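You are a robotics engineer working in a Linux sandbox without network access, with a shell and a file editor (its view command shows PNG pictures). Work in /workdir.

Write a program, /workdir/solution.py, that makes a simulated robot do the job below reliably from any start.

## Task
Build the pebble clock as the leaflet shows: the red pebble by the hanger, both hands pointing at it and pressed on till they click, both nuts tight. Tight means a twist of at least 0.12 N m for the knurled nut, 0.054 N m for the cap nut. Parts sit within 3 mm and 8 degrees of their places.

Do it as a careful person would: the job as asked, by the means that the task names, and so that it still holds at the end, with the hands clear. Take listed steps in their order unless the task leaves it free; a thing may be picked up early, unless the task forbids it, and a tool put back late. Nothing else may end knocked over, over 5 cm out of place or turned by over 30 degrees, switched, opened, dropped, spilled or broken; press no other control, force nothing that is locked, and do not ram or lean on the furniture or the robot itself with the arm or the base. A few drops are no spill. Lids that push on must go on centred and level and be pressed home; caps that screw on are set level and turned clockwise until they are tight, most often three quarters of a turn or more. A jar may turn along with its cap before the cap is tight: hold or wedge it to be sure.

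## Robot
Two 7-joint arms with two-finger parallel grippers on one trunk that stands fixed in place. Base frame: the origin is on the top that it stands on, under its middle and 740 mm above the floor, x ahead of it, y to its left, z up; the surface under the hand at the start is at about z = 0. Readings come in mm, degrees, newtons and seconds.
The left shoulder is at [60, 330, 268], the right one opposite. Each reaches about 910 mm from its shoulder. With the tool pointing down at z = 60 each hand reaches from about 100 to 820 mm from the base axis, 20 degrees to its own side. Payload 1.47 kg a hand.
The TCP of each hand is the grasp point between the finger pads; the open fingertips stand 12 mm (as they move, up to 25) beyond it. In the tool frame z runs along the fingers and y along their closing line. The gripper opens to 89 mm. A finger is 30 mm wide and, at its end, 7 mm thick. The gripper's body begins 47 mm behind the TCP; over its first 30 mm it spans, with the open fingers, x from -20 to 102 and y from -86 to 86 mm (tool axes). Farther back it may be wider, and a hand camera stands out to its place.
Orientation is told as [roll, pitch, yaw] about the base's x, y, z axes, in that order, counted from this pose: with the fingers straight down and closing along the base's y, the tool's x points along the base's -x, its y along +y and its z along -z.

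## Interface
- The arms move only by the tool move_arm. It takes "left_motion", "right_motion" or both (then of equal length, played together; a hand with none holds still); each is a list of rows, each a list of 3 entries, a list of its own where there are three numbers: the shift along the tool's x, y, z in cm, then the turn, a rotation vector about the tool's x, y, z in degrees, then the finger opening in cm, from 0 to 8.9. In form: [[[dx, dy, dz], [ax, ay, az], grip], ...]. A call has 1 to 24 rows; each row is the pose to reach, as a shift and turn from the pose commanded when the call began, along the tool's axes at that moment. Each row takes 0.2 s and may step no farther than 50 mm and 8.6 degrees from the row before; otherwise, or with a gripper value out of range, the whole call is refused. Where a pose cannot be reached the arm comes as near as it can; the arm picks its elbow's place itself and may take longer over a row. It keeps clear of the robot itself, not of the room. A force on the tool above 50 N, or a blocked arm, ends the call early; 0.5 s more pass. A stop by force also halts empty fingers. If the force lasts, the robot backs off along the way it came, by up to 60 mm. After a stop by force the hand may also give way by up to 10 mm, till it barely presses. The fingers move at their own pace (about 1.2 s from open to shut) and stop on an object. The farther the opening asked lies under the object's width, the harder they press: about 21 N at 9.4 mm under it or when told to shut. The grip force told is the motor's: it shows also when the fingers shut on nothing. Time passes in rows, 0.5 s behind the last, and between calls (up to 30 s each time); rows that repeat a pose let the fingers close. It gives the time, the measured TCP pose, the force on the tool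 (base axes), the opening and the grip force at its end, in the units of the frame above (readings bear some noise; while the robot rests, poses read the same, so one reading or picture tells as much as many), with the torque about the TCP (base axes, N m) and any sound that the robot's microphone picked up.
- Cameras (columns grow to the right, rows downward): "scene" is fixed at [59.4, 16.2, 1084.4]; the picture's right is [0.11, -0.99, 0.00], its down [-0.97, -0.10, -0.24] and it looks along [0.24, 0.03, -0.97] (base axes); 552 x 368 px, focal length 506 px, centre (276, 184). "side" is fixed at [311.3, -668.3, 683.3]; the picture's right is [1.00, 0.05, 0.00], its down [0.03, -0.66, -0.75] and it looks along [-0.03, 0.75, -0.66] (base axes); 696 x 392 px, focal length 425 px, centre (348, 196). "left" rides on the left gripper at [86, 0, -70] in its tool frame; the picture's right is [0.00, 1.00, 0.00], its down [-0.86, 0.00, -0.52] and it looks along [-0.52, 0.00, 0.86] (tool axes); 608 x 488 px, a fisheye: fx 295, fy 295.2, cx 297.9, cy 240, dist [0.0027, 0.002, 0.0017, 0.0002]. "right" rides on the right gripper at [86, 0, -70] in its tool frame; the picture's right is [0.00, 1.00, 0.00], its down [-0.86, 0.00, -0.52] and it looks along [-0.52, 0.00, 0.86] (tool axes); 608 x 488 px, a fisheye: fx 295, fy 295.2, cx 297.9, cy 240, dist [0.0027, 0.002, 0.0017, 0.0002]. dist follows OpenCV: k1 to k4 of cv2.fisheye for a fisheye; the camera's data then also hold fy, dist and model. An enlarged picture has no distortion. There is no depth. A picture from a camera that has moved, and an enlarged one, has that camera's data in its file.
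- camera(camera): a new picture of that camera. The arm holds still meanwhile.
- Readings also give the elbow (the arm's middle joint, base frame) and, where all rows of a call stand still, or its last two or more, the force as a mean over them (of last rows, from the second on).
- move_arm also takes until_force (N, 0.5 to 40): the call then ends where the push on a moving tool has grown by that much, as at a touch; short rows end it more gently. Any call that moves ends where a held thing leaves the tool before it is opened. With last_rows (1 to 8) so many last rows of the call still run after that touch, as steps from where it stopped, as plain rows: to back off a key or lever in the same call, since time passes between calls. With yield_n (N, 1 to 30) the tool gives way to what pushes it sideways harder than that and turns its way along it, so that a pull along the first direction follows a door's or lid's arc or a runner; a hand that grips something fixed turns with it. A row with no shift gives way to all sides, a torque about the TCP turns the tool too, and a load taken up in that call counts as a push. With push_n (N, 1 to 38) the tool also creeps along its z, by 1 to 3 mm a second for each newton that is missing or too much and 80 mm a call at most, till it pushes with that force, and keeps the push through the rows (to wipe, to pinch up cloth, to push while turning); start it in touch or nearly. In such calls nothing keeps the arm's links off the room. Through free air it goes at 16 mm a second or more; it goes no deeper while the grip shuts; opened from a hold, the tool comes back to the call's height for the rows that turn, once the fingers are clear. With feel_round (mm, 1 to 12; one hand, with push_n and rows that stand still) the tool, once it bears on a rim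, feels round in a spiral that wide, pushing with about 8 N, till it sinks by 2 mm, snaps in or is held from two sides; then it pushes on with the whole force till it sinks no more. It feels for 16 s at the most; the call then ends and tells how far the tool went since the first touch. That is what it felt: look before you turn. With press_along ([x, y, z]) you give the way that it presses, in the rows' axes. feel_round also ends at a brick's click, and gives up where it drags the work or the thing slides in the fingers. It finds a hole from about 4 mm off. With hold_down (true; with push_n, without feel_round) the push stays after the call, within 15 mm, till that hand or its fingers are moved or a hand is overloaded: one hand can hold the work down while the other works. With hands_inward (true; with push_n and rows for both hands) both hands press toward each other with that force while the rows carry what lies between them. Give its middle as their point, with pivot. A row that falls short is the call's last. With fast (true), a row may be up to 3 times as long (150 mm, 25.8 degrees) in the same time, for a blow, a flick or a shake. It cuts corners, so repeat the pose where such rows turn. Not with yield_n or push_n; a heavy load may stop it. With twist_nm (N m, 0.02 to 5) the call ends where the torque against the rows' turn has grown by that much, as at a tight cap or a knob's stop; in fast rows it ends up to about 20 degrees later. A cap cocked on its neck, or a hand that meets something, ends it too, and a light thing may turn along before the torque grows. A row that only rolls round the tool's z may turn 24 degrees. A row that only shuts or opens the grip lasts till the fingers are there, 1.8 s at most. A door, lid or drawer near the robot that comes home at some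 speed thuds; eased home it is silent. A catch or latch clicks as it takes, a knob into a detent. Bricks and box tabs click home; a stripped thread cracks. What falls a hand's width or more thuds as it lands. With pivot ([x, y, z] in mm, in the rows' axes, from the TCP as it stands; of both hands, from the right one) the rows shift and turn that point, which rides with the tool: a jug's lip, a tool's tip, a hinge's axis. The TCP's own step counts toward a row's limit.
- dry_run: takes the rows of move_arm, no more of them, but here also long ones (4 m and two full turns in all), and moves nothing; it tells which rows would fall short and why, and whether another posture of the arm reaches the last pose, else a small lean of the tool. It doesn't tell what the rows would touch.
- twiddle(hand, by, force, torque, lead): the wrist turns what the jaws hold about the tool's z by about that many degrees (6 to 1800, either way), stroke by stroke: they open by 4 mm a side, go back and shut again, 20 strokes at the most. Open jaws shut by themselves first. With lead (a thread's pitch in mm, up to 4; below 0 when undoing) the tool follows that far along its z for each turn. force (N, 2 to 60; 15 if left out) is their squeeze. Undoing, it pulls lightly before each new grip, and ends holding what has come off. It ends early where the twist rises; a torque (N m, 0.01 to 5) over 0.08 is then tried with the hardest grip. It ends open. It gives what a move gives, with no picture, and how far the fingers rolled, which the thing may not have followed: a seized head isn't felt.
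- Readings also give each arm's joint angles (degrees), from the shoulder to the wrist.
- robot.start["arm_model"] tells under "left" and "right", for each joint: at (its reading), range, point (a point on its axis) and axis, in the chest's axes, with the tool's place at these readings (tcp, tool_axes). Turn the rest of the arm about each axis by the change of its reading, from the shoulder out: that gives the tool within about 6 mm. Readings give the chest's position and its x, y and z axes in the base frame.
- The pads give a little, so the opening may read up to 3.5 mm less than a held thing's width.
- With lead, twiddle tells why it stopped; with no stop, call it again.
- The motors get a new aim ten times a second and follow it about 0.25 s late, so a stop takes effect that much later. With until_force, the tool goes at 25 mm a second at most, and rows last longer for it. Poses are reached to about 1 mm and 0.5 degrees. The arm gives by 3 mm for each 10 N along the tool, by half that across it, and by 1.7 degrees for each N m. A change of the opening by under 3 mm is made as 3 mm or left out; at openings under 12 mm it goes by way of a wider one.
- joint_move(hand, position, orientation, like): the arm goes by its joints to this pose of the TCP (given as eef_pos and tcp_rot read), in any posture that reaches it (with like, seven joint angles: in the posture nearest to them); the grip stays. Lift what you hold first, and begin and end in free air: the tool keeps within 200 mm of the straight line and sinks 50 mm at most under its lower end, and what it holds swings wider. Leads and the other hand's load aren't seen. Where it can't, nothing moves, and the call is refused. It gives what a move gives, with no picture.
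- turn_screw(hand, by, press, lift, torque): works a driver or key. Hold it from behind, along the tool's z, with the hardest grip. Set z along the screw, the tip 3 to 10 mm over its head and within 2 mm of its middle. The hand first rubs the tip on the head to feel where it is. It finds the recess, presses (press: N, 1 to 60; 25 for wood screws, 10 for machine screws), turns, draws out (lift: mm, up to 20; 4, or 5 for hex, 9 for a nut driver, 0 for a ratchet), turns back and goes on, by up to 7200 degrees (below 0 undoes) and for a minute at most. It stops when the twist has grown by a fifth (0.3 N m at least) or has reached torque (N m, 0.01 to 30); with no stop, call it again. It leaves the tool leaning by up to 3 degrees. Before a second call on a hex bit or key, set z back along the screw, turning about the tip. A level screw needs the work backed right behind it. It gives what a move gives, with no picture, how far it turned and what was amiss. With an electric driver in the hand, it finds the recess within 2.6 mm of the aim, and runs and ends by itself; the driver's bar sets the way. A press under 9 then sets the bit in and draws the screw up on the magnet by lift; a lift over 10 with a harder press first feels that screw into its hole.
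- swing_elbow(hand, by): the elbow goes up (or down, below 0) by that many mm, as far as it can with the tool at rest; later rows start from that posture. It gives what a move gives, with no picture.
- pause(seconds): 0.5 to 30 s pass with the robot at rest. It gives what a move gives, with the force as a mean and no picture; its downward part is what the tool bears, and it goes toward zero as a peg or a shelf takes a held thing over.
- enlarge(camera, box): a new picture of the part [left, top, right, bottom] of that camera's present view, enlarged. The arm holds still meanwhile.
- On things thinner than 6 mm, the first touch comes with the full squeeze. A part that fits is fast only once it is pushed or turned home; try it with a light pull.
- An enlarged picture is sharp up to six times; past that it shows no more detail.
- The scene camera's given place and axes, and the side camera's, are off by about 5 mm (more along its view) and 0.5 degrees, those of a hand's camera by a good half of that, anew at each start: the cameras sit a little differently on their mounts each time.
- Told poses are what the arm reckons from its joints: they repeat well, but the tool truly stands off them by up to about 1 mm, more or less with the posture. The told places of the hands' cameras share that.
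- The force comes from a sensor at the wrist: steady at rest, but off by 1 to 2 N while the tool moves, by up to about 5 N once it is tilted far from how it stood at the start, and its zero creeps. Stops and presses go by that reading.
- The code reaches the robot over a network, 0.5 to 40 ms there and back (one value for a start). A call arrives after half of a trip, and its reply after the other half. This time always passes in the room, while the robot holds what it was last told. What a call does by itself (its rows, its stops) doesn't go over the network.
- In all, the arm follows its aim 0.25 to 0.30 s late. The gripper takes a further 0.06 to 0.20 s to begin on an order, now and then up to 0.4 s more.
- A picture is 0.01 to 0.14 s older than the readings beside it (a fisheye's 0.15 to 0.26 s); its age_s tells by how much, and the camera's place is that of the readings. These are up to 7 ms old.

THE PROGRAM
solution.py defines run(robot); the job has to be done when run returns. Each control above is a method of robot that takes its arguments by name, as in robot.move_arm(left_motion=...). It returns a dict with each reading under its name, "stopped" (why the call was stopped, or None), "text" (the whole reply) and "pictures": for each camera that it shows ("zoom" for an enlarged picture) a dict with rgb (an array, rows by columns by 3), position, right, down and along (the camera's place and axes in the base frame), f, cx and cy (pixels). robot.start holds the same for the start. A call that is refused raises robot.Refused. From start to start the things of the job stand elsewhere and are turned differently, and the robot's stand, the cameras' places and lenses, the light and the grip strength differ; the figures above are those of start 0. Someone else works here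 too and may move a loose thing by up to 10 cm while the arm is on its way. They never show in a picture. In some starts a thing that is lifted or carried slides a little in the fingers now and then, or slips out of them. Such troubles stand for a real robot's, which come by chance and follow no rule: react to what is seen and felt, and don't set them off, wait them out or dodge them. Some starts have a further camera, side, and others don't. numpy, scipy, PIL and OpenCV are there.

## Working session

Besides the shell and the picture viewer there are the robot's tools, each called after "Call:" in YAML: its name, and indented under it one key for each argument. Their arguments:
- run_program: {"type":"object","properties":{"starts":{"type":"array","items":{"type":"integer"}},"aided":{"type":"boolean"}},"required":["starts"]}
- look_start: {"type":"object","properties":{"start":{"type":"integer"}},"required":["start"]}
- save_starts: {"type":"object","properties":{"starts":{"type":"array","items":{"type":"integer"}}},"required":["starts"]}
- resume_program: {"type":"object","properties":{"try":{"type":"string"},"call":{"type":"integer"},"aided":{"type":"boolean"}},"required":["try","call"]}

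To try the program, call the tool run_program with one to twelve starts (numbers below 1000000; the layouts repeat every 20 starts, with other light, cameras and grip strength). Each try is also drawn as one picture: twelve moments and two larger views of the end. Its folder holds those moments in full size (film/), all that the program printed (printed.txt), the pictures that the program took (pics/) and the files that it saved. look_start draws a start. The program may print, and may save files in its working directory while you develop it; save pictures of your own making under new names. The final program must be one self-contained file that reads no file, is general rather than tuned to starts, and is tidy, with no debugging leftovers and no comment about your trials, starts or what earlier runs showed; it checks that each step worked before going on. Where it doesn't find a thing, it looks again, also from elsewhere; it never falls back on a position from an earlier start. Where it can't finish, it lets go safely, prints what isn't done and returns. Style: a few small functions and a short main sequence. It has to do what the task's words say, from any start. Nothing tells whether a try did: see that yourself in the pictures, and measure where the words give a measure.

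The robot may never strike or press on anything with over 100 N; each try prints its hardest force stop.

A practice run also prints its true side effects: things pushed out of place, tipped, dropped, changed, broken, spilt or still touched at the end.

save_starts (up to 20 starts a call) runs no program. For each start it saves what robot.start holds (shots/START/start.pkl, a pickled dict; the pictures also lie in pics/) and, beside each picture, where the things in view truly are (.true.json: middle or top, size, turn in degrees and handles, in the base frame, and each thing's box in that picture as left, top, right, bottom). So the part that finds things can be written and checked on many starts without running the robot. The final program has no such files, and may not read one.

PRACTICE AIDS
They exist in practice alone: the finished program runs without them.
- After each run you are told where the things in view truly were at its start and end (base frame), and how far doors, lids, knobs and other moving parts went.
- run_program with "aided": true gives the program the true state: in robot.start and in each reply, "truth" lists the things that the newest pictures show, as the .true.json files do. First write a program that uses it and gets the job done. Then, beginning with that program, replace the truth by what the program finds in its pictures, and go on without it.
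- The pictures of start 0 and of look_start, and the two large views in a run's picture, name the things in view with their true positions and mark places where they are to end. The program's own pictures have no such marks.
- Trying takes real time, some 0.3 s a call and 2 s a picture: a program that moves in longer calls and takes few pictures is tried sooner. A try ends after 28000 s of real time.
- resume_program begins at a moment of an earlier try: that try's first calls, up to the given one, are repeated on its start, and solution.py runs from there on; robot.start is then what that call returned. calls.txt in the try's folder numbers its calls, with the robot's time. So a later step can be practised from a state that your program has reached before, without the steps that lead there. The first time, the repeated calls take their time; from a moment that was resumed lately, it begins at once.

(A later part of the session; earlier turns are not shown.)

```bash
cd /workdir && ls && wc -l src/* && cat src/a_base.py src/b_kit.py
```

```text
base.py
cal.py
col.py
dev.py
e1.py
e10.py
e11.py
e12.py
e13.py
e14.py
e15.py
e16.py
e2.py
e3.py
e4.py
e5.py
e6.py
e7.py
e8.py
e9.py
lib.py
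m1.py
m2.py
mk.sh
mont.py
off.py
pics
radii.pkl
runs
shape.py
shape2.py
shape_black.pkl
shape_grey.pkl
shape_red.pkl
shots
solution.py
src
st.py
start0
t1.py
t2.py
t3.py
t4.py
t5.py
t6.py
t7.py
tr.py
v
x1.py
x2.py
   94 src/a_base.py
  129 src/b_kit.py
  186 src/c_see.py
  210 src/d_table.py
  200 src/e_arm.py
  161 src/f_plan.py
  351 src/g_job.py
 1331 total
"""Builds the pebble clock. Lengths are in mm, angles in degrees, all in the base frame."""
import functools
import heapq
import itertools
from types import SimpleNamespace

import cv2
import numpy as np
from scipy.optimize import least_squares
from scipy.spatial.transform import Rotation

UP = np.array([0., 0., 1.])
DOWN = np.diag([-1., 1., -1.])
CAMERA = np.array([86.5, 0., -70.])     # the hand camera in the tool frame
TIP = 24.8                              # fingertips beyond the TCP at small openings
OPEN = 89.
FLOOR = 72.                             # the hands and their loads travel above this height


class Trouble(Exception):
    """A step did not go as planned; looking again and retrying may help."""


# ---------------------------------------------------------------- geometry

def unit(v):
    v = np.asarray(v, float)
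    return v / np.maximum(np.linalg.norm(v, axis=-1, keepdims=True), 1e-9)


def dist(a, b):
    return np.linalg.norm(np.subtract(a, b), axis=-1)


def rot(vector):
    return cv2.Rodrigues(np.radians(np.asarray(vector, float)))[0]


def rotvec(R):
    return Rotation.from_matrix(R).as_rotvec(degrees=True)


def spin(angle):
    return rot(UP * angle)


def tool(yaw, lean=0):
    """A tool orientation; a lean above 0 lifts the camera's side."""
    return spin(yaw) @ rot([0, lean, 0]) @ DOWN


def upright(R):
    """The nearest orientation with its z axis straight up."""
    return rot(unit(np.cross(R[:, 2], UP) + [1e-7, 0, 0]) * angle(R[:, 2], UP)) @ R


def heading(v):
    return np.degrees(np.arctan2(v[1], v[0]))


def angle(a, b):
    return np.degrees(np.arccos(np.clip((unit(a) * unit(b)).sum(-1), -1, 1)))


def wrap(a):
    return (a + 180) % 360 - 180


def grid(*axes):
    return np.array(list(itertools.product(*axes)), float)


def circle(radius, z, n=24):
    a = np.arange(n) * 2 * np.pi / n
    return np.c_[radius * np.cos(a), radius * np.sin(a), np.full(n, z)]



def cheapest(options, *stages):
    """Best-first search over (cost, option) pairs; each stage refines an option at added cost."""
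    order, heap = itertools.count(), []

    def push(base, stage, pairs):
        for cost, option in pairs:
            if np.isfinite(cost):
                heapq.heappush(heap, (base + cost, next(order), stage, option))

    push(0, 0, options)
    while heap:
        cost, _, stage, option = heapq.heappop(heap)
        if stage == len(stages):
            return cost, option
        push(cost, stage + 1, stages[stage](*option))
    return np.inf, None

# ---------------------------------------------------------------- the kit

FACE, FRAME, INNER, OUTER, RING = 34., 42., 99., 120., 68.   # the dial's heights and half widths
SHAFT, PEG, WALL = 66.5, 10., 285.

# The stones' radii in tenths of a mm, along a spiral of 160 directions from top to peg.
RED_STONE = """
    100 99 102 103 98 106 103 104 107 100 111 109 101 112 106 114 112 101 118 114 106 116 110
    123 117 100 124 115 118 114 105 130 119 105 123 118 128 117 101 130 116 117 118 110 137 124
    104 127 118 130 115 102 134 120 117 123 120 138 121 103 123 117 130 116 108 139 128 116 122
    124 134 116 104 124 123 129 120 119 141 125 112 118 124 130 115 111 131 132 128 120 129 134
    120 113 120 131 126 117 121 140 134 126 119 133 124 118 118 129 139 126 116 127 131 127 125
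    122 136 120 116 121 135 137 127 117 126 122 121 123 127 135 121 116 120 127 126 123 120 124
    118 116 117 118 118 113 113 113 111 110 108 107 105 104 103 101 100 98 97 96 95 94"""
BLACK_STONE = """
    90 93 91 93 95 91 97 96 95 99 94 102 101 95 104 101 102 104 97 108 107 102 109 104 110 108
    102 109 110 110 111 107 113 110 111 114 111 113 111 113 112 109 115 112 113 120 111 119 114
    112 116 109 121 119 107 120 116 113 119 112 126 119 110 118 109 119 128 111 123 120 116 117
    109 128 128 110 121 111 118 122 115 127 128 117 115 107 128 135 115 123 116 122 115 111 130
    141 121 116 108 127 126 119 124 126 127 112 108 130 143 124 119 114 124 117 114 123 136 129
    113 110 124 131 120 119 124 122 114 113 122 133 124 117 118 119 123 116 118 123 119 116 115
    117 117 114 113 114 112 110 108 107 105 104 103 101 100 98 97 96 95 94"""
GREY_STONE = """
    72 72 75 73 74 76 73 77 74 76 80 75 78 77 76 83 78 80 82 77 83 78 81 89 81 84 81 80 91 82 86
    90 83 86 79 85 99 87 85 86 86 92 83 88 97 89 85 83 90 104 88 87 90 93 88 85 92 103 90 86 88
    99 100 90 93 96 96 87 91 102 112 89 90 93 106 96 93 102 104 93 91 96 114 114 91 99 101 102
    96 99 115 116 93 98 102 112 109 98 114 112 99 103 105 123 125 96 111 112 106 110 105 126 127
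    100 114 109 117 123 105 124 120 105 115 109 128 132 108 122 112 115 120 113 126 126 113 118
    111 122 121 117 118 116 114 113 111 113 112 110 108 107 105 104 103 101 100 98 97 96 95 94"""


def cylinder(radius, low, high):
    return np.vstack([circle(radius, z) for z in (low, (low + high) / 2, high)])


def pebble(radii):
    k = np.arange(160) + .5
    z, a = 1 - k / 80, k * np.pi * (3 - 5 ** .5)
    spiral = np.c_[np.sqrt(1 - z * z)[:, None] * np.c_[np.cos(a), np.sin(a)], z]
    return [spiral * np.array(radii.split(), float)[:, None] / 10, cylinder(3, -19, -9)]


def clock_hand(length, widest, half):
    edge = [(4, 2.9), (4, -2.9), (widest, half), (widest, -half), (length, 0)]
    return [cylinder(7.5, -4.5, 4.5), np.array([(x, y, z) for x, y in edge for z in (-4.5, -2.8)])]


# Each part is a list of convex pieces. The first is gripped; z is up and x along the blade.
SHAPES = {
    'red pebble': pebble(RED_STONE),
    'black pebble': pebble(BLACK_STONE),
    'grey pebble': pebble(GREY_STONE),
    'hour hand': clock_hand(38.3, 23.5, 5.4),
    'minute hand': clock_hand(54.3, 34, 4.1),
    'knurled nut': [cylinder(9.9, -4.1, 4.1)],
    'cap nut': [np.vstack([cylinder(6.8, -4.6, 4.6), circle(6.2, 6.3), circle(3, 7.6)])],
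}
COLOURS = {'red pebble': 'red', 'black pebble': 'dark', 'grey pebble': 'dark', 'hour hand': 'dark',
           'minute hand': 'red', 'knurled nut': 'brass', 'cap nut': 'brass'}

# How parts of a kind go on. seat: height of the part's origin when it is home; entry: how far above
# that it first meets its hole or the shaft; home: how far above that it slides freely; reach: how
# far below the origin the fingers may go; slack: how far above its seat it may be let go.
PEBBLE = SimpleNamespace(seat=43., entry=10., home=6., reach=7.3, slack=5.)
FITS = {
    'knurled nut': SimpleNamespace(seat=38., entry=32.5, home=10., reach=2., slack=0, pitch=1.25, torque=.2),
    'red pebble': PEBBLE, 'black pebble': PEBBLE, 'grey pebble': PEBBLE,
    'hour hand': SimpleNamespace(seat=47.5, entry=23.5, home=3.5, reach=3.3, slack=0),
    'minute hand': SimpleNamespace(seat=57.3, entry=13.7, home=3.5, reach=3.3, slack=0),
    'cap nut': SimpleNamespace(seat=66.5, entry=4.7, home=6., reach=1.6, slack=0, pitch=.7, torque=.09),
}
MARKS = ['red pebble'] + ['grey pebble' if hour % 3 else 'black pebble' for hour in range(1, 12)]
HOLES = circle(RING, 0, 12) * [1, -1, 1]

# The leaflet's steps, each a list of seats: a kind of part and its place in the dial's frame.
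STEPS = [[('knurled nut', 0., 0.)], [(kind, x, y) for kind, (x, y, _) in zip(MARKS, HOLES)],
         [('hour hand', 0., 0.)], [('minute hand', 0., 0.)], [('cap nut', 0., 0.)]]


class Part:
    def __init__(self, kind, p, R):
        self.kind, self.p, self.R = kind, np.array(p, float), R

    def pieces(self):
        return [piece @ self.R.T + self.p for piece in SHAPES[self.kind]]

    def visible(self):
        """Its pieces that have its colour, in its own frame."""
        return SHAPES[self.kind][:1 if 'pebble' in self.kind else 2]

    def points(self):
        return np.vstack(self.pieces())

    def tilt(self):
        return angle(self.R[:, 2], UP)

    def moved(self, p, R):
        """This part as seen from outside a frame at (p, R) in which it is now given."""
        return Part(self.kind, p + R @ self.p, R @ self.R)

    def within(self, p, R):
        return self.moved(-R.T @ p, R.T)


def gripper_boxes(gap):
    """Boxes (x, y and z limits in the tool frame) around the two fingers and the rest of the hand."""
    g = gap / 2
    tip = TIP - max(0, gap - 40) ** 2 / 190
    fingers = [box for s in (-1, 1) for box in (
        ((-15.5, 15.5), (s * g, s * (g + 7)), (tip - 40, tip)),
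        ((-9, 9), (s * g, s * (g + 13.5)), (tip - 45, tip - 9)))]
    body = [((-14, 14), (-g - 30, g + 30), (-50, tip - 45)), ((-20, 20), (-g - 50, g + 50), (-75, -38)),
            ((-40, 40), (-52, 52), (-130, -53)), ((38, 103), (-22, 22), (-105, -60)),
            ((-62, -30), (-28, 28), (-125, -78)), ((-50, 50), (-50, 50), (-290, -130))]
    return fingers + body


def surface(box, step):
    points = grid(*(np.linspace(a, b, int(abs(b - a) / step) + 2) for a, b in box))
    return points[(points[..., None] == np.array(box)).any((1, 2))]


@functools.cache
def gripper_points(shut, opened):
    """Points on the fingers as they move between two openings, and on the rest of the hand."""
    boxes = gripper_boxes(opened)
    fingers = np.vstack([surface(box, 5) for box in boxes[:4] + gripper_boxes(shut)[0:4:2]])
    return fingers, np.vstack([surface(box, 16) for box in boxes[4:]])
```

```bash
cd /workdir && cat src/c_see.py src/d_table.py
```

```text
# ---------------------------------------------------------------- pictures

CORNER, SIZE = np.array([-80., -700.]), (840, 1400)    # maps have 1 mm cells: x down, y across


def disc(diameter):
    return cv2.getStructuringElement(cv2.MORPH_ELLIPSE, (int(diameter) | 1,) * 2)


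def morph(mask, how, diameter):
    return cv2.morphologyEx(mask.astype(np.uint8), how, disc(diameter)) > 0


def contours(mask):
    found = cv2.findContours(mask.astype(np.uint8), cv2.RETR_EXTERNAL, cv2.CHAIN_APPROX_NONE)[0]
    return sorted(found, key=cv2.contourArea, reverse=True)


def fill(shape, outlines):
    mask = np.zeros(shape, np.uint8)
    for points in outlines:
        hull = cv2.convexHull(np.round(np.clip(points, -3e4, 3e4) * 8).astype(np.int32))
        cv2.fillConvexPoly(mask, hull, 1, shift=3)
    return mask > 0


def cells(points):
    return (np.asarray(points)[..., :2] - CORNER)[..., ::-1]


def lookup(image, uv):
    u, v = np.moveaxis(np.rint(uv).astype(np.int32), -1, 0)
    return image[np.clip(v, 0, image.shape[0] - 1), np.clip(u, 0, image.shape[1] - 1)]


def sample(image, uv):
    return cv2.remap(image, uv.astype(np.float32), None, cv2.INTER_LINEAR, borderMode=cv2.BORDER_REPLICATE)


class View:
    """An enlarged picture of a hand camera, with that camera's calibration applied."""

    def __init__(self, picture, arm):
        self.arm, self.pose, self.gap = arm, arm.pose(), arm.gap()
        self.rgb = cv2.GaussianBlur(picture['rgb'].astype(np.float32), (0, 0), 1.)
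        self.shape, self.f = self.rgb.shape[:2], picture['f']
        self.centre = np.array([picture['cx'], picture['cy']])
        u, _, v = np.linalg.svd(np.array([picture[k] for k in ('right', 'down', 'along')]).T)
        self.told = np.array(picture['position']), u @ v
        self.correct(arm.mount, arm.bias)

    def correct(self, mount, bias):
        p, A = self.told
        self.p, self.A = p + A @ mount[:3] + bias, A @ rot(mount[3:])
        return self

    def px(self, points):
        d = (np.asarray(points, float) - self.p) @ self.A
        return d[..., :2] / np.maximum(d[..., 2:], 1) * self.f + self.centre

    def ray(self, uv):
        d = (np.asarray(uv, float) - self.centre) / self.f
        return unit(np.concatenate([d, np.ones_like(d[..., :1])], -1) @ self.A.T)

    def on(self, uv, z):
        d = self.ray(uv)
        return self.p + d * ((z - self.p[2]) / d[..., 2:])

    def scale(self, point):
        return self.f / dist(self.p, point)

    def shows(self, points):
        uv = self.px(points)
        return ((uv >= 0) & (uv < self.shape[::-1])).all(-1)

    def cover(self, solids):
        """The pixels covered by these convex solids."""
        return fill(self.shape, [self.px(s) for s in solids])

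    def fingers(self):
        p, R = self.pose
        return self.cover([grid(*box) @ R.T + p for box in gripper_boxes(self.gap)[:4]])

    def flat(self, image, z):
        """The image as a map of the level plane at height z."""
        corners = np.float32([[0, 0], [0, 400], [400, 400], [400, 0]])
        H = cv2.getPerspectiveTransform(corners, np.float32(cells(self.on(corners, z))))
        return cv2.warpPerspective(image.astype(np.float32), H, SIZE[::-1])

    def colour(self, name):
        """The pixels of one material, told by their colour against the dial's white."""
        r, g, b = np.moveaxis(np.log(self.rgb / self.arm.white + .03), -1, 0)
        warm, green, light = r - b, g - (r + b) / 2, (r + g + b) / 3
        plain = (green > -.09) & (green < .13)
        blue, wood = warm < -.35, plain & (warm > .1) & (warm < .4)
        if name == 'dark':
            blend = morph(blue, cv2.MORPH_DILATE, 7) & morph(wood, cv2.MORPH_DILATE, 7)
            grey = plain & ~blue & ~blend & (((warm < -.065) & (light < -.2)) | ((warm < .1) & (light < -.7)))
            return grey | (plain & (warm < .1) & (light < -1.65))
        return {'blue': blue, 'wood': wood,
                'red': (green < -.09) & (warm > .15), 'brass': (green > .13) & (warm > 0)}[name]


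# ---------------------------------------------------------------- fitting a part to its outlines

TURNS = Rotation.random(1500, random_state=0).as_matrix()


def outline(view, mask, hidden, near, reach):
    """The planes that graze the blob of the mask near a point: their normals and offsets."""
    scale = view.scale(near)
    mask = morph(morph(mask & ~hidden, cv2.MORPH_OPEN, .6 * scale), cv2.MORPH_CLOSE, 1.6 * scale)
    spot = view.px(near)
    blobs = [(cv2.pointPolygonTest(c, tuple(map(float, spot)), True) / scale, cv2.contourArea(c) / scale ** 2, c)
             for c in contours(mask)[:8]]
    blobs = [(min(inside, 0) + area ** .5, c) for inside, area, c in blobs if inside > -reach and area > 12]
    if not blobs:
        return np.zeros((0, 4))
    c = max(blobs, key=lambda b: b[0])[1][:, 0].astype(float)
    k = max(2, int(.9 * scale))
    along = unit(sum(np.roll(c, -i, 0) - np.roll(c, i, 0) for i in range(1, k + 1)))
    c, along = c[::k], along[::k]
    out = np.c_[-along[:, 1], along[:, 0]]
    steps = np.linspace(-.9, .9, 19) * scale
    profile = sample(view.rgb, c[:, None] + out[:, None] * steps[:, None])
    contrast = dist(profile[:, 4:], profile[:, :-4])
    c = c + out * steps[2:-2][contrast.argmax(1), None]
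    beyond = c + out * scale
    good = (contrast.max(1) > 9) & ~lookup(hidden, beyond) & ((beyond > 0) & (beyond < view.shape[::-1])).all(1)
    normals = unit(np.cross(view.ray(c), view.ray(c + along)))[good]
    return np.c_[normals, normals @ view.p]


def misfit(pieces, planes, p, R):
    """For each pose and plane: the gap to the nearest piece, and the lever of the point that touches."""
    normals = (planes[:, :3] @ R).astype(np.float32)
    tops = np.stack([piece[(normals @ piece.T.astype(np.float32)).argmax(-1)] for piece in pieces])
    gaps = (tops * normals).sum(-1) + p @ planes[:, :3].T - planes[:, 3]
    nearest = abs(gaps).argmin(0)[None]
    return (np.take_along_axis(gaps, nearest, 0)[0],
            np.take_along_axis(tops, nearest[..., None], 0)[0] @ R.transpose(0, 2, 1))


def settle(pieces, planes, p, R, widths, firm):
    """Robust Gauss-Newton steps for many poses at once; firm (6 x 6) holds them near their start."""
    n, total = planes[:, :3], np.zeros((len(p), 6, 1))
    for width in widths:
        gaps, levers = misfit(pieces, planes, p, R)
        J = np.concatenate([np.broadcast_to(n, levers.shape), np.cross(levers, n) * np.pi / 180], -1)
        JW = (J / (1 + (gaps[..., None] / width) ** 2) ** 2).transpose(0, 2, 1)
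        step = -np.linalg.solve(JW @ J + firm + np.diag([.1] * 3 + [.002] * 3), JW @ gaps[..., None] + firm @ total)
        total += step
        p, R = p + step[:, :3, 0], Rotation.from_rotvec(step[:, 3:, 0], degrees=True).as_matrix() @ R
    gaps = misfit(pieces, planes, p, R)[0]
    return p, R, (1 / (1 + (gaps / widths[-1]) ** 2)).mean(1)


def recognise(kind, planes):
    """The pose of such a part that best explains the outlines, and how well (0 to 1)."""
    pieces = Part(kind, UP, DOWN).visible()
    middle = np.linalg.lstsq(np.c_[planes[:, :3], np.ones(len(planes))], planes[:, 3], rcond=None)[0][:3]
    R = TURNS if 'pebble' in kind else TURNS[:500]
    p = middle - R @ np.mean([piece.mean(0) for piece in pieces], 0)
    for every, widths, keep in ((len(planes) // 60 + 1, (4, 1.5, .8), 120), (2, (1, .6, .4, .3), 10), (1, (.3,) * 6, 1)):
        p, R, score = settle(pieces, planes[::every], p, R, widths, np.zeros((6, 6)))
        best = np.argsort(-score)[:keep]
        p, R, score = p[best], R[best], score[best]
    flip = kind == 'knurled nut' and R[0, 2, 2] < 0
    return Part(kind, p[0], R[0] @ DOWN if flip else R[0]), score[0]


def follow(part, planes, axes, give):
    """The pose near the expected one; give is how far it may be off along and about the axes."""
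    frame = np.kron(np.eye(2), axes)
    firm = frame @ np.diag(.5 / np.square(give)) @ frame.T
    p, R, score = settle(part.visible(), planes, part.p[None], part.R[None], (5, 3, 2, 1.2, .8, .5, .4, .4), firm)
    return Part(part.kind, p[0], R[0]), score[0]


def filled(view, part, hidden):
    """The share of the part's visible silhouette that has the part's colour."""
    inside = view.cover([piece @ part.R.T + part.p for piece in part.visible()]) & ~hidden
    mask = morph(view.colour(COLOURS[part.kind]), cv2.MORPH_CLOSE, 3 * view.scale(part.p))
    return (mask & inside).sum() / max(inside.sum(), 1)


# ---------------------------------------------------------------- the table

class Dial:
    """The dial's pose; its x axis points to the hanger."""

    def __init__(self, x, y, yaw, z=0.):
        self.p, self.yaw, self.R = np.array([x, y, z]), yaw, spin(yaw)

    def at(self, points):
        return np.asarray(points, float) @ self.R.T + self.p

    def holes(self):
        return self.at(HOLES + UP * FACE)

    def seat(self, kind, x, y):
        return self.at([x, y, FITS[kind].seat])

    def solids(self):
        """The four sides of the frame, then the hanger."""
        side = grid((INNER, OUTER), (-OUTER, OUTER), (FACE, FRAME))
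        hanger = grid((OUTER, 150), (-14, 14), (30, FRAME))
        return [self.at(side @ spin(a).T) for a in (0, 90, 180, 270)] + [self.at(hanger)]

    def body(self):
        return self.at(grid((-OUTER, OUTER), (-OUTER, OUTER), (21, FRAME)))


def find_dial(views):
    """The dial's rough pose up to quarter turns: a light square within a dark frame."""
    seen = sum(v.flat(~v.fingers(), 38) for v in views)
    light = sum(v.flat(np.log(v.rgb[..., 1] + 5) * ~v.fingers(), 38) for v in views) / np.maximum(seen, 1e-3)
    light = cv2.resize(np.where(seen > .5, light, np.median(light[seen > .5])), None, fx=.5, fy=.5)
    best = (0,)
    for yaw in range(0, 90, 3):
        square = [fill((181, 181), [(grid((-h, h), (-h, h), [0]) @ spin(yaw).T)[:, 1::-1] / 2 + 90])
                  for h in (84, 96, 103, 116)]
        inner, frame = square[1] & ~square[0], square[3] & ~square[2]
        match = cv2.filter2D(light, -1, inner / inner.sum() - frame / frame.sum())
        best = max(best, (match.max(), *(np.array(np.unravel_index(match.argmax(), match.shape)) * 2 + CORNER), yaw))
    if best[0] < .7:
        raise Trouble('the dial is not in view')
    return Dial(*best[1:])


def refine_dial(dial, views, reach=9):
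    """The dial's exact pose from the inner edges of its frame, or None if they are not there."""
    steps, rows = np.arange(-reach, reach, .25), []
    for view, side in itertools.product(views, (0, 90, 180, 270)):
        R = dial.R @ spin(side)
        z = FRAME if (view.p - dial.p) @ R[:, 0] > INNER else FACE
        along = np.arange(-84, 85, 4.)
        scan = grid(along, INNER + steps, [z])[:, [1, 0, 2]].reshape(len(along), -1, 3) @ R.T + dial.p
        profile = sample(view.rgb[..., 1] / view.arm.white[1], view.px(scan))
        fall = profile[:, :-4] - profile[:, 4:]
        good = (fall.max(1) > .13) & view.shows(scan).all(1) & ~lookup(view.fingers(), view.px(scan)).any(1)
        rays = (scan[:, 0] - view.p) @ R
        rows += [(*R[:2, 0], -np.radians(s), -ray[0] / ray[2], steps[2:-2][k])
                 for s, ray, k in zip(along[good], rays[good], fall.argmax(1)[good])]
    rows = np.array(rows).reshape(-1, 5)
    if len(rows) < 25:
        return None
    fit = least_squares(lambda x: np.r_[rows[:, :4] @ x - rows[:, 4], x[3] + dial.p[2]], np.zeros(4),
                        loss='cauchy', f_scale=.4)
    agree = rows[abs(fit.fun[:-1]) < .9, :2]
    if np.linalg.eigvalsh(agree.T @ agree)[0] < 8 or len(agree) < .55 * len(rows):
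        return None
    return Dial(*(dial.p[:2] + fit.x[:2]), dial.yaw + fit.x[2], dial.p[2] + fit.x[3])


def turn_to_hanger(dial, views):
    brass = np.max([v.flat(v.colour('brass'), 38) for v in views], 0)
    choices = [Dial(*dial.p[:2], dial.yaw + a) for a in (0, 90, 180, 270)]
    shares = [lookup(brass, cells(d.at(circle(9, 0) + [136, 0, 0]))).mean() for d in choices]
    if max(shares) < .4:
        raise Trouble('the hanger is not in view')
    return choices[np.argmax(shares)]


def find_mats(views):
    """The two blue mats with their racks, and the nuts' posts, as lists of solids."""
    seen = sum(v.flat(~v.fingers(), 8) for v in views)
    blue = sum(v.flat(v.colour('blue') & ~v.fingers(), 8) for v in views) / np.maximum(seen, .5) > .55
    blocks, posts = [], []
    for c in contours(morph(blue, cv2.MORPH_OPEN, 9)):
        (u, v), (a, b), turn = cv2.minAreaRect(c)
        if cv2.contourArea(c) < 18000:
            break
        p, R = np.r_[CORNER + (v, u), 0], spin((45 - turn) % 90 - 45)
        if max(a, b) < 205:
            shapes = [grid((-h, h), (-h, h), (0, z)) for h, z in ((90, 8), (80, 20))]
        else:
            shapes = [grid((-115, 115), (-95, 95), (0, 8)), grid((10, 110), (-55, 55), (0, 20))]
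            posts += [(cylinder(r, 8, z) + [-30, y, 0]) @ R.T + p
                      for y, r, z in ((22, 7, 14), (22, 3, 19), (-30, 6, 14), (-30, 3, 19))]
        blocks += [s @ R.T + p for s in shapes]
    return blocks, posts


def find_walls(views, known):
    """The map of large unknown things, such as the leaflet and the cloths, and of unseen places."""
    bare = np.max([v.flat(morph(v.colour('wood'), cv2.MORPH_OPEN, 7), 0) for v in views], 0) > .5
    bare = morph(bare, cv2.MORPH_OPEN, 7) | fill(SIZE, [cells(s) for s in known])
    labels = cv2.connectedComponents(bare.astype(np.uint8))[1]
    table = labels == np.bincount(labels[bare]).argmax()
    return morph(morph(~table, cv2.MORPH_CLOSE, 9), cv2.MORPH_OPEN, 45)


def raise_to(heights, solids):
    for solid in sorted(solids, key=lambda s: s[:, 2].max()):
        inside = fill(SIZE, [cells(solid)])
        heights[inside] = np.maximum(heights[inside], solid[:, 2].max())
    return heights


STAND = [grid((-80, 77), (-29, 29), (0, 108)), cylinder(57, 0, 70) - [8, 0, 0], cylinder(35, 0, 900) - [10, 0, 0],
         *(cylinder(r, 0, z) + [60, y, 0] for y in (-330, 330) for r, z in ((66, 20), (58, WALL)))]


class Table:
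    """What is known of the things on the table."""

    def __init__(self):
        self.dial, self.blocks, self.posts = None, [], []
        self.wall_heights = np.full(SIZE, WALL, np.float32)
        self.loose, self.fitted = [], {}        # fitted: by seat, in the dial's frame

    def parts(self, but=None):
        fitted = [part.moved(self.dial.p, self.dial.R) for part in self.fitted.values()]
        return [part for part in self.loose if part is not but] + fitted

    def open_seats(self):
        """The free seats of the first step that is not done."""
        return next(filter(None, ([seat for seat in step if seat not in self.fitted] for step in STEPS)), [])

    def lacking(self, colour):
        """The kinds of this colour of which not all parts are known."""
        wanted, known = [seat[0] for step in STEPS for seat in step], [part.kind for part in self.parts()]
        return [kind for kind in SHAPES if COLOURS[kind] == colour and known.count(kind) < wanted.count(kind)]

    def sits_on(self, part, seat):
        """Whether the part is in its hole or on the shaft, though perhaps not yet home."""
        home = self.dial.seat(*seat)
        aimed = 'hand' not in part.kind or abs(wrap(heading(part.R[:, 0]) - self.dial.yaw)) < 5
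        return (part.kind == seat[0] and aimed and dist(part.p[:2], home[:2]) < 2.5 and part.tilt() < 12
                and -2.5 < part.p[2] - home[2] < FITS[part.kind].home + 1.5)

    def fit(self, part, seat):
        self.fitted[seat] = part.within(self.dial.p, self.dial.R)

    def forget_missing(self, views):
        """Drops the parts that these views do not show in their places."""
        def seen(part):
            shares = [filled(view, part, view.fingers()) for view in views if view.shows(part.p)]
            return max(shares, default=1) > .7

        self.loose = [part for part in self.loose if seen(part)]
        self.fitted = {seat: part for seat, part in self.fitted.items()
                       if 'pebble' not in part.kind or seen(part.moved(self.dial.p, self.dial.R))}

    def clutter(self, but=None):
        """The solids that can hide a part or be mistaken for it."""
        if self.dial is None:
            return []
        shaft = [self.dial.at(cylinder(4.5, FACE, z)) for z in (FRAME, SHAFT)]
        return self.dial.solids() + shaft + STAND[:2] + [s for part in self.parts(but) for s in part.pieces()]

    def ground(self):
        face = [self.dial.at(grid((-INNER, INNER), (-INNER, INNER), [FACE]))] if self.dial else []
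        return raise_to(np.zeros(SIZE, np.float32), self.blocks + face)

    def heights(self, but=None, more=()):
        heights = np.maximum(self.ground(), self.wall_heights)
        return raise_to(heights, self.clutter(but) + self.posts + STAND + list(more))

    def hidden(self, view, near, but=None):
        """The pixels in which a part near this point cannot be told from other things."""
        solids = [s for s in self.clutter(but) if dist(s[:, :2], near[:2]).min() < 260]
        solids += [s for s in self.posts if dist(s.mean(0)[:2], near[:2]) > 7]
        if near[2] < FACE - 8:
            solids.append(self.dial.body())
        return morph(view.cover(solids) | view.fingers(), cv2.MORPH_DILATE, 2.4 * view.scale(near))

    def map(self, views):
        self.blocks, self.posts = find_mats(views)
        near_stand = grid((-80, 110), (-420, 420), [0])
        walls = find_walls(views, self.blocks + [self.dial.body(), near_stand])
        self.wall_heights = walls * np.minimum(25 + 3.5 * walls.cumsum(0), WALL).astype(np.float32)

    def strays(self, views):
        """Colour and rough place of the part-sized blobs that nothing known explains, best seen first."""
        ground, walls, found = self.ground(), morph(self.wall_heights > 0, cv2.MORPH_ERODE, 11), []
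        holes = [circle(4, 0) + hole for hole in self.dial.holes()]
        for view in views:
            scale = view.f / view.p[2]
            known = morph(view.cover(self.clutter() + holes + STAND) | view.fingers(), cv2.MORPH_DILATE, 6 * scale)
            bare = view.colour('wood') | view.colour('blue') | view.cover([self.dial.body()])
            for colour in ('brass', 'red', 'dark'):
                mask = morph(view.colour(colour) & ~known, cv2.MORPH_OPEN, 2.5 * scale)
                for c in contours(morph(mask, cv2.MORPH_CLOSE, 3 * scale)):
                    middle, z = c[:, 0].mean(0), FACE + 8
                    for _ in range(2):
                        z = lookup(ground, cells(view.on(middle, z))) + 9
                    p, rim = view.on(middle, z), contours(morph(fill(view.shape, [c]), cv2.MORPH_DILATE, 10 * scale))[0]
                    area = cv2.contourArea(np.float32(view.on(c[:, 0], z)[:, :2]))
                    free = lookup(bare, rim).mean()
                    if 85 < area < 1700 and free > .7 and 20 < p[0] < 620 and not lookup(walls, cells(p)):
                        found.append((angle(view.p - p, UP) - min(area, 250) / 8 - 60 * free, colour, p))
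        return [(colour, p) for _, colour, p in sorted(found, key=lambda f: f[0])]
```

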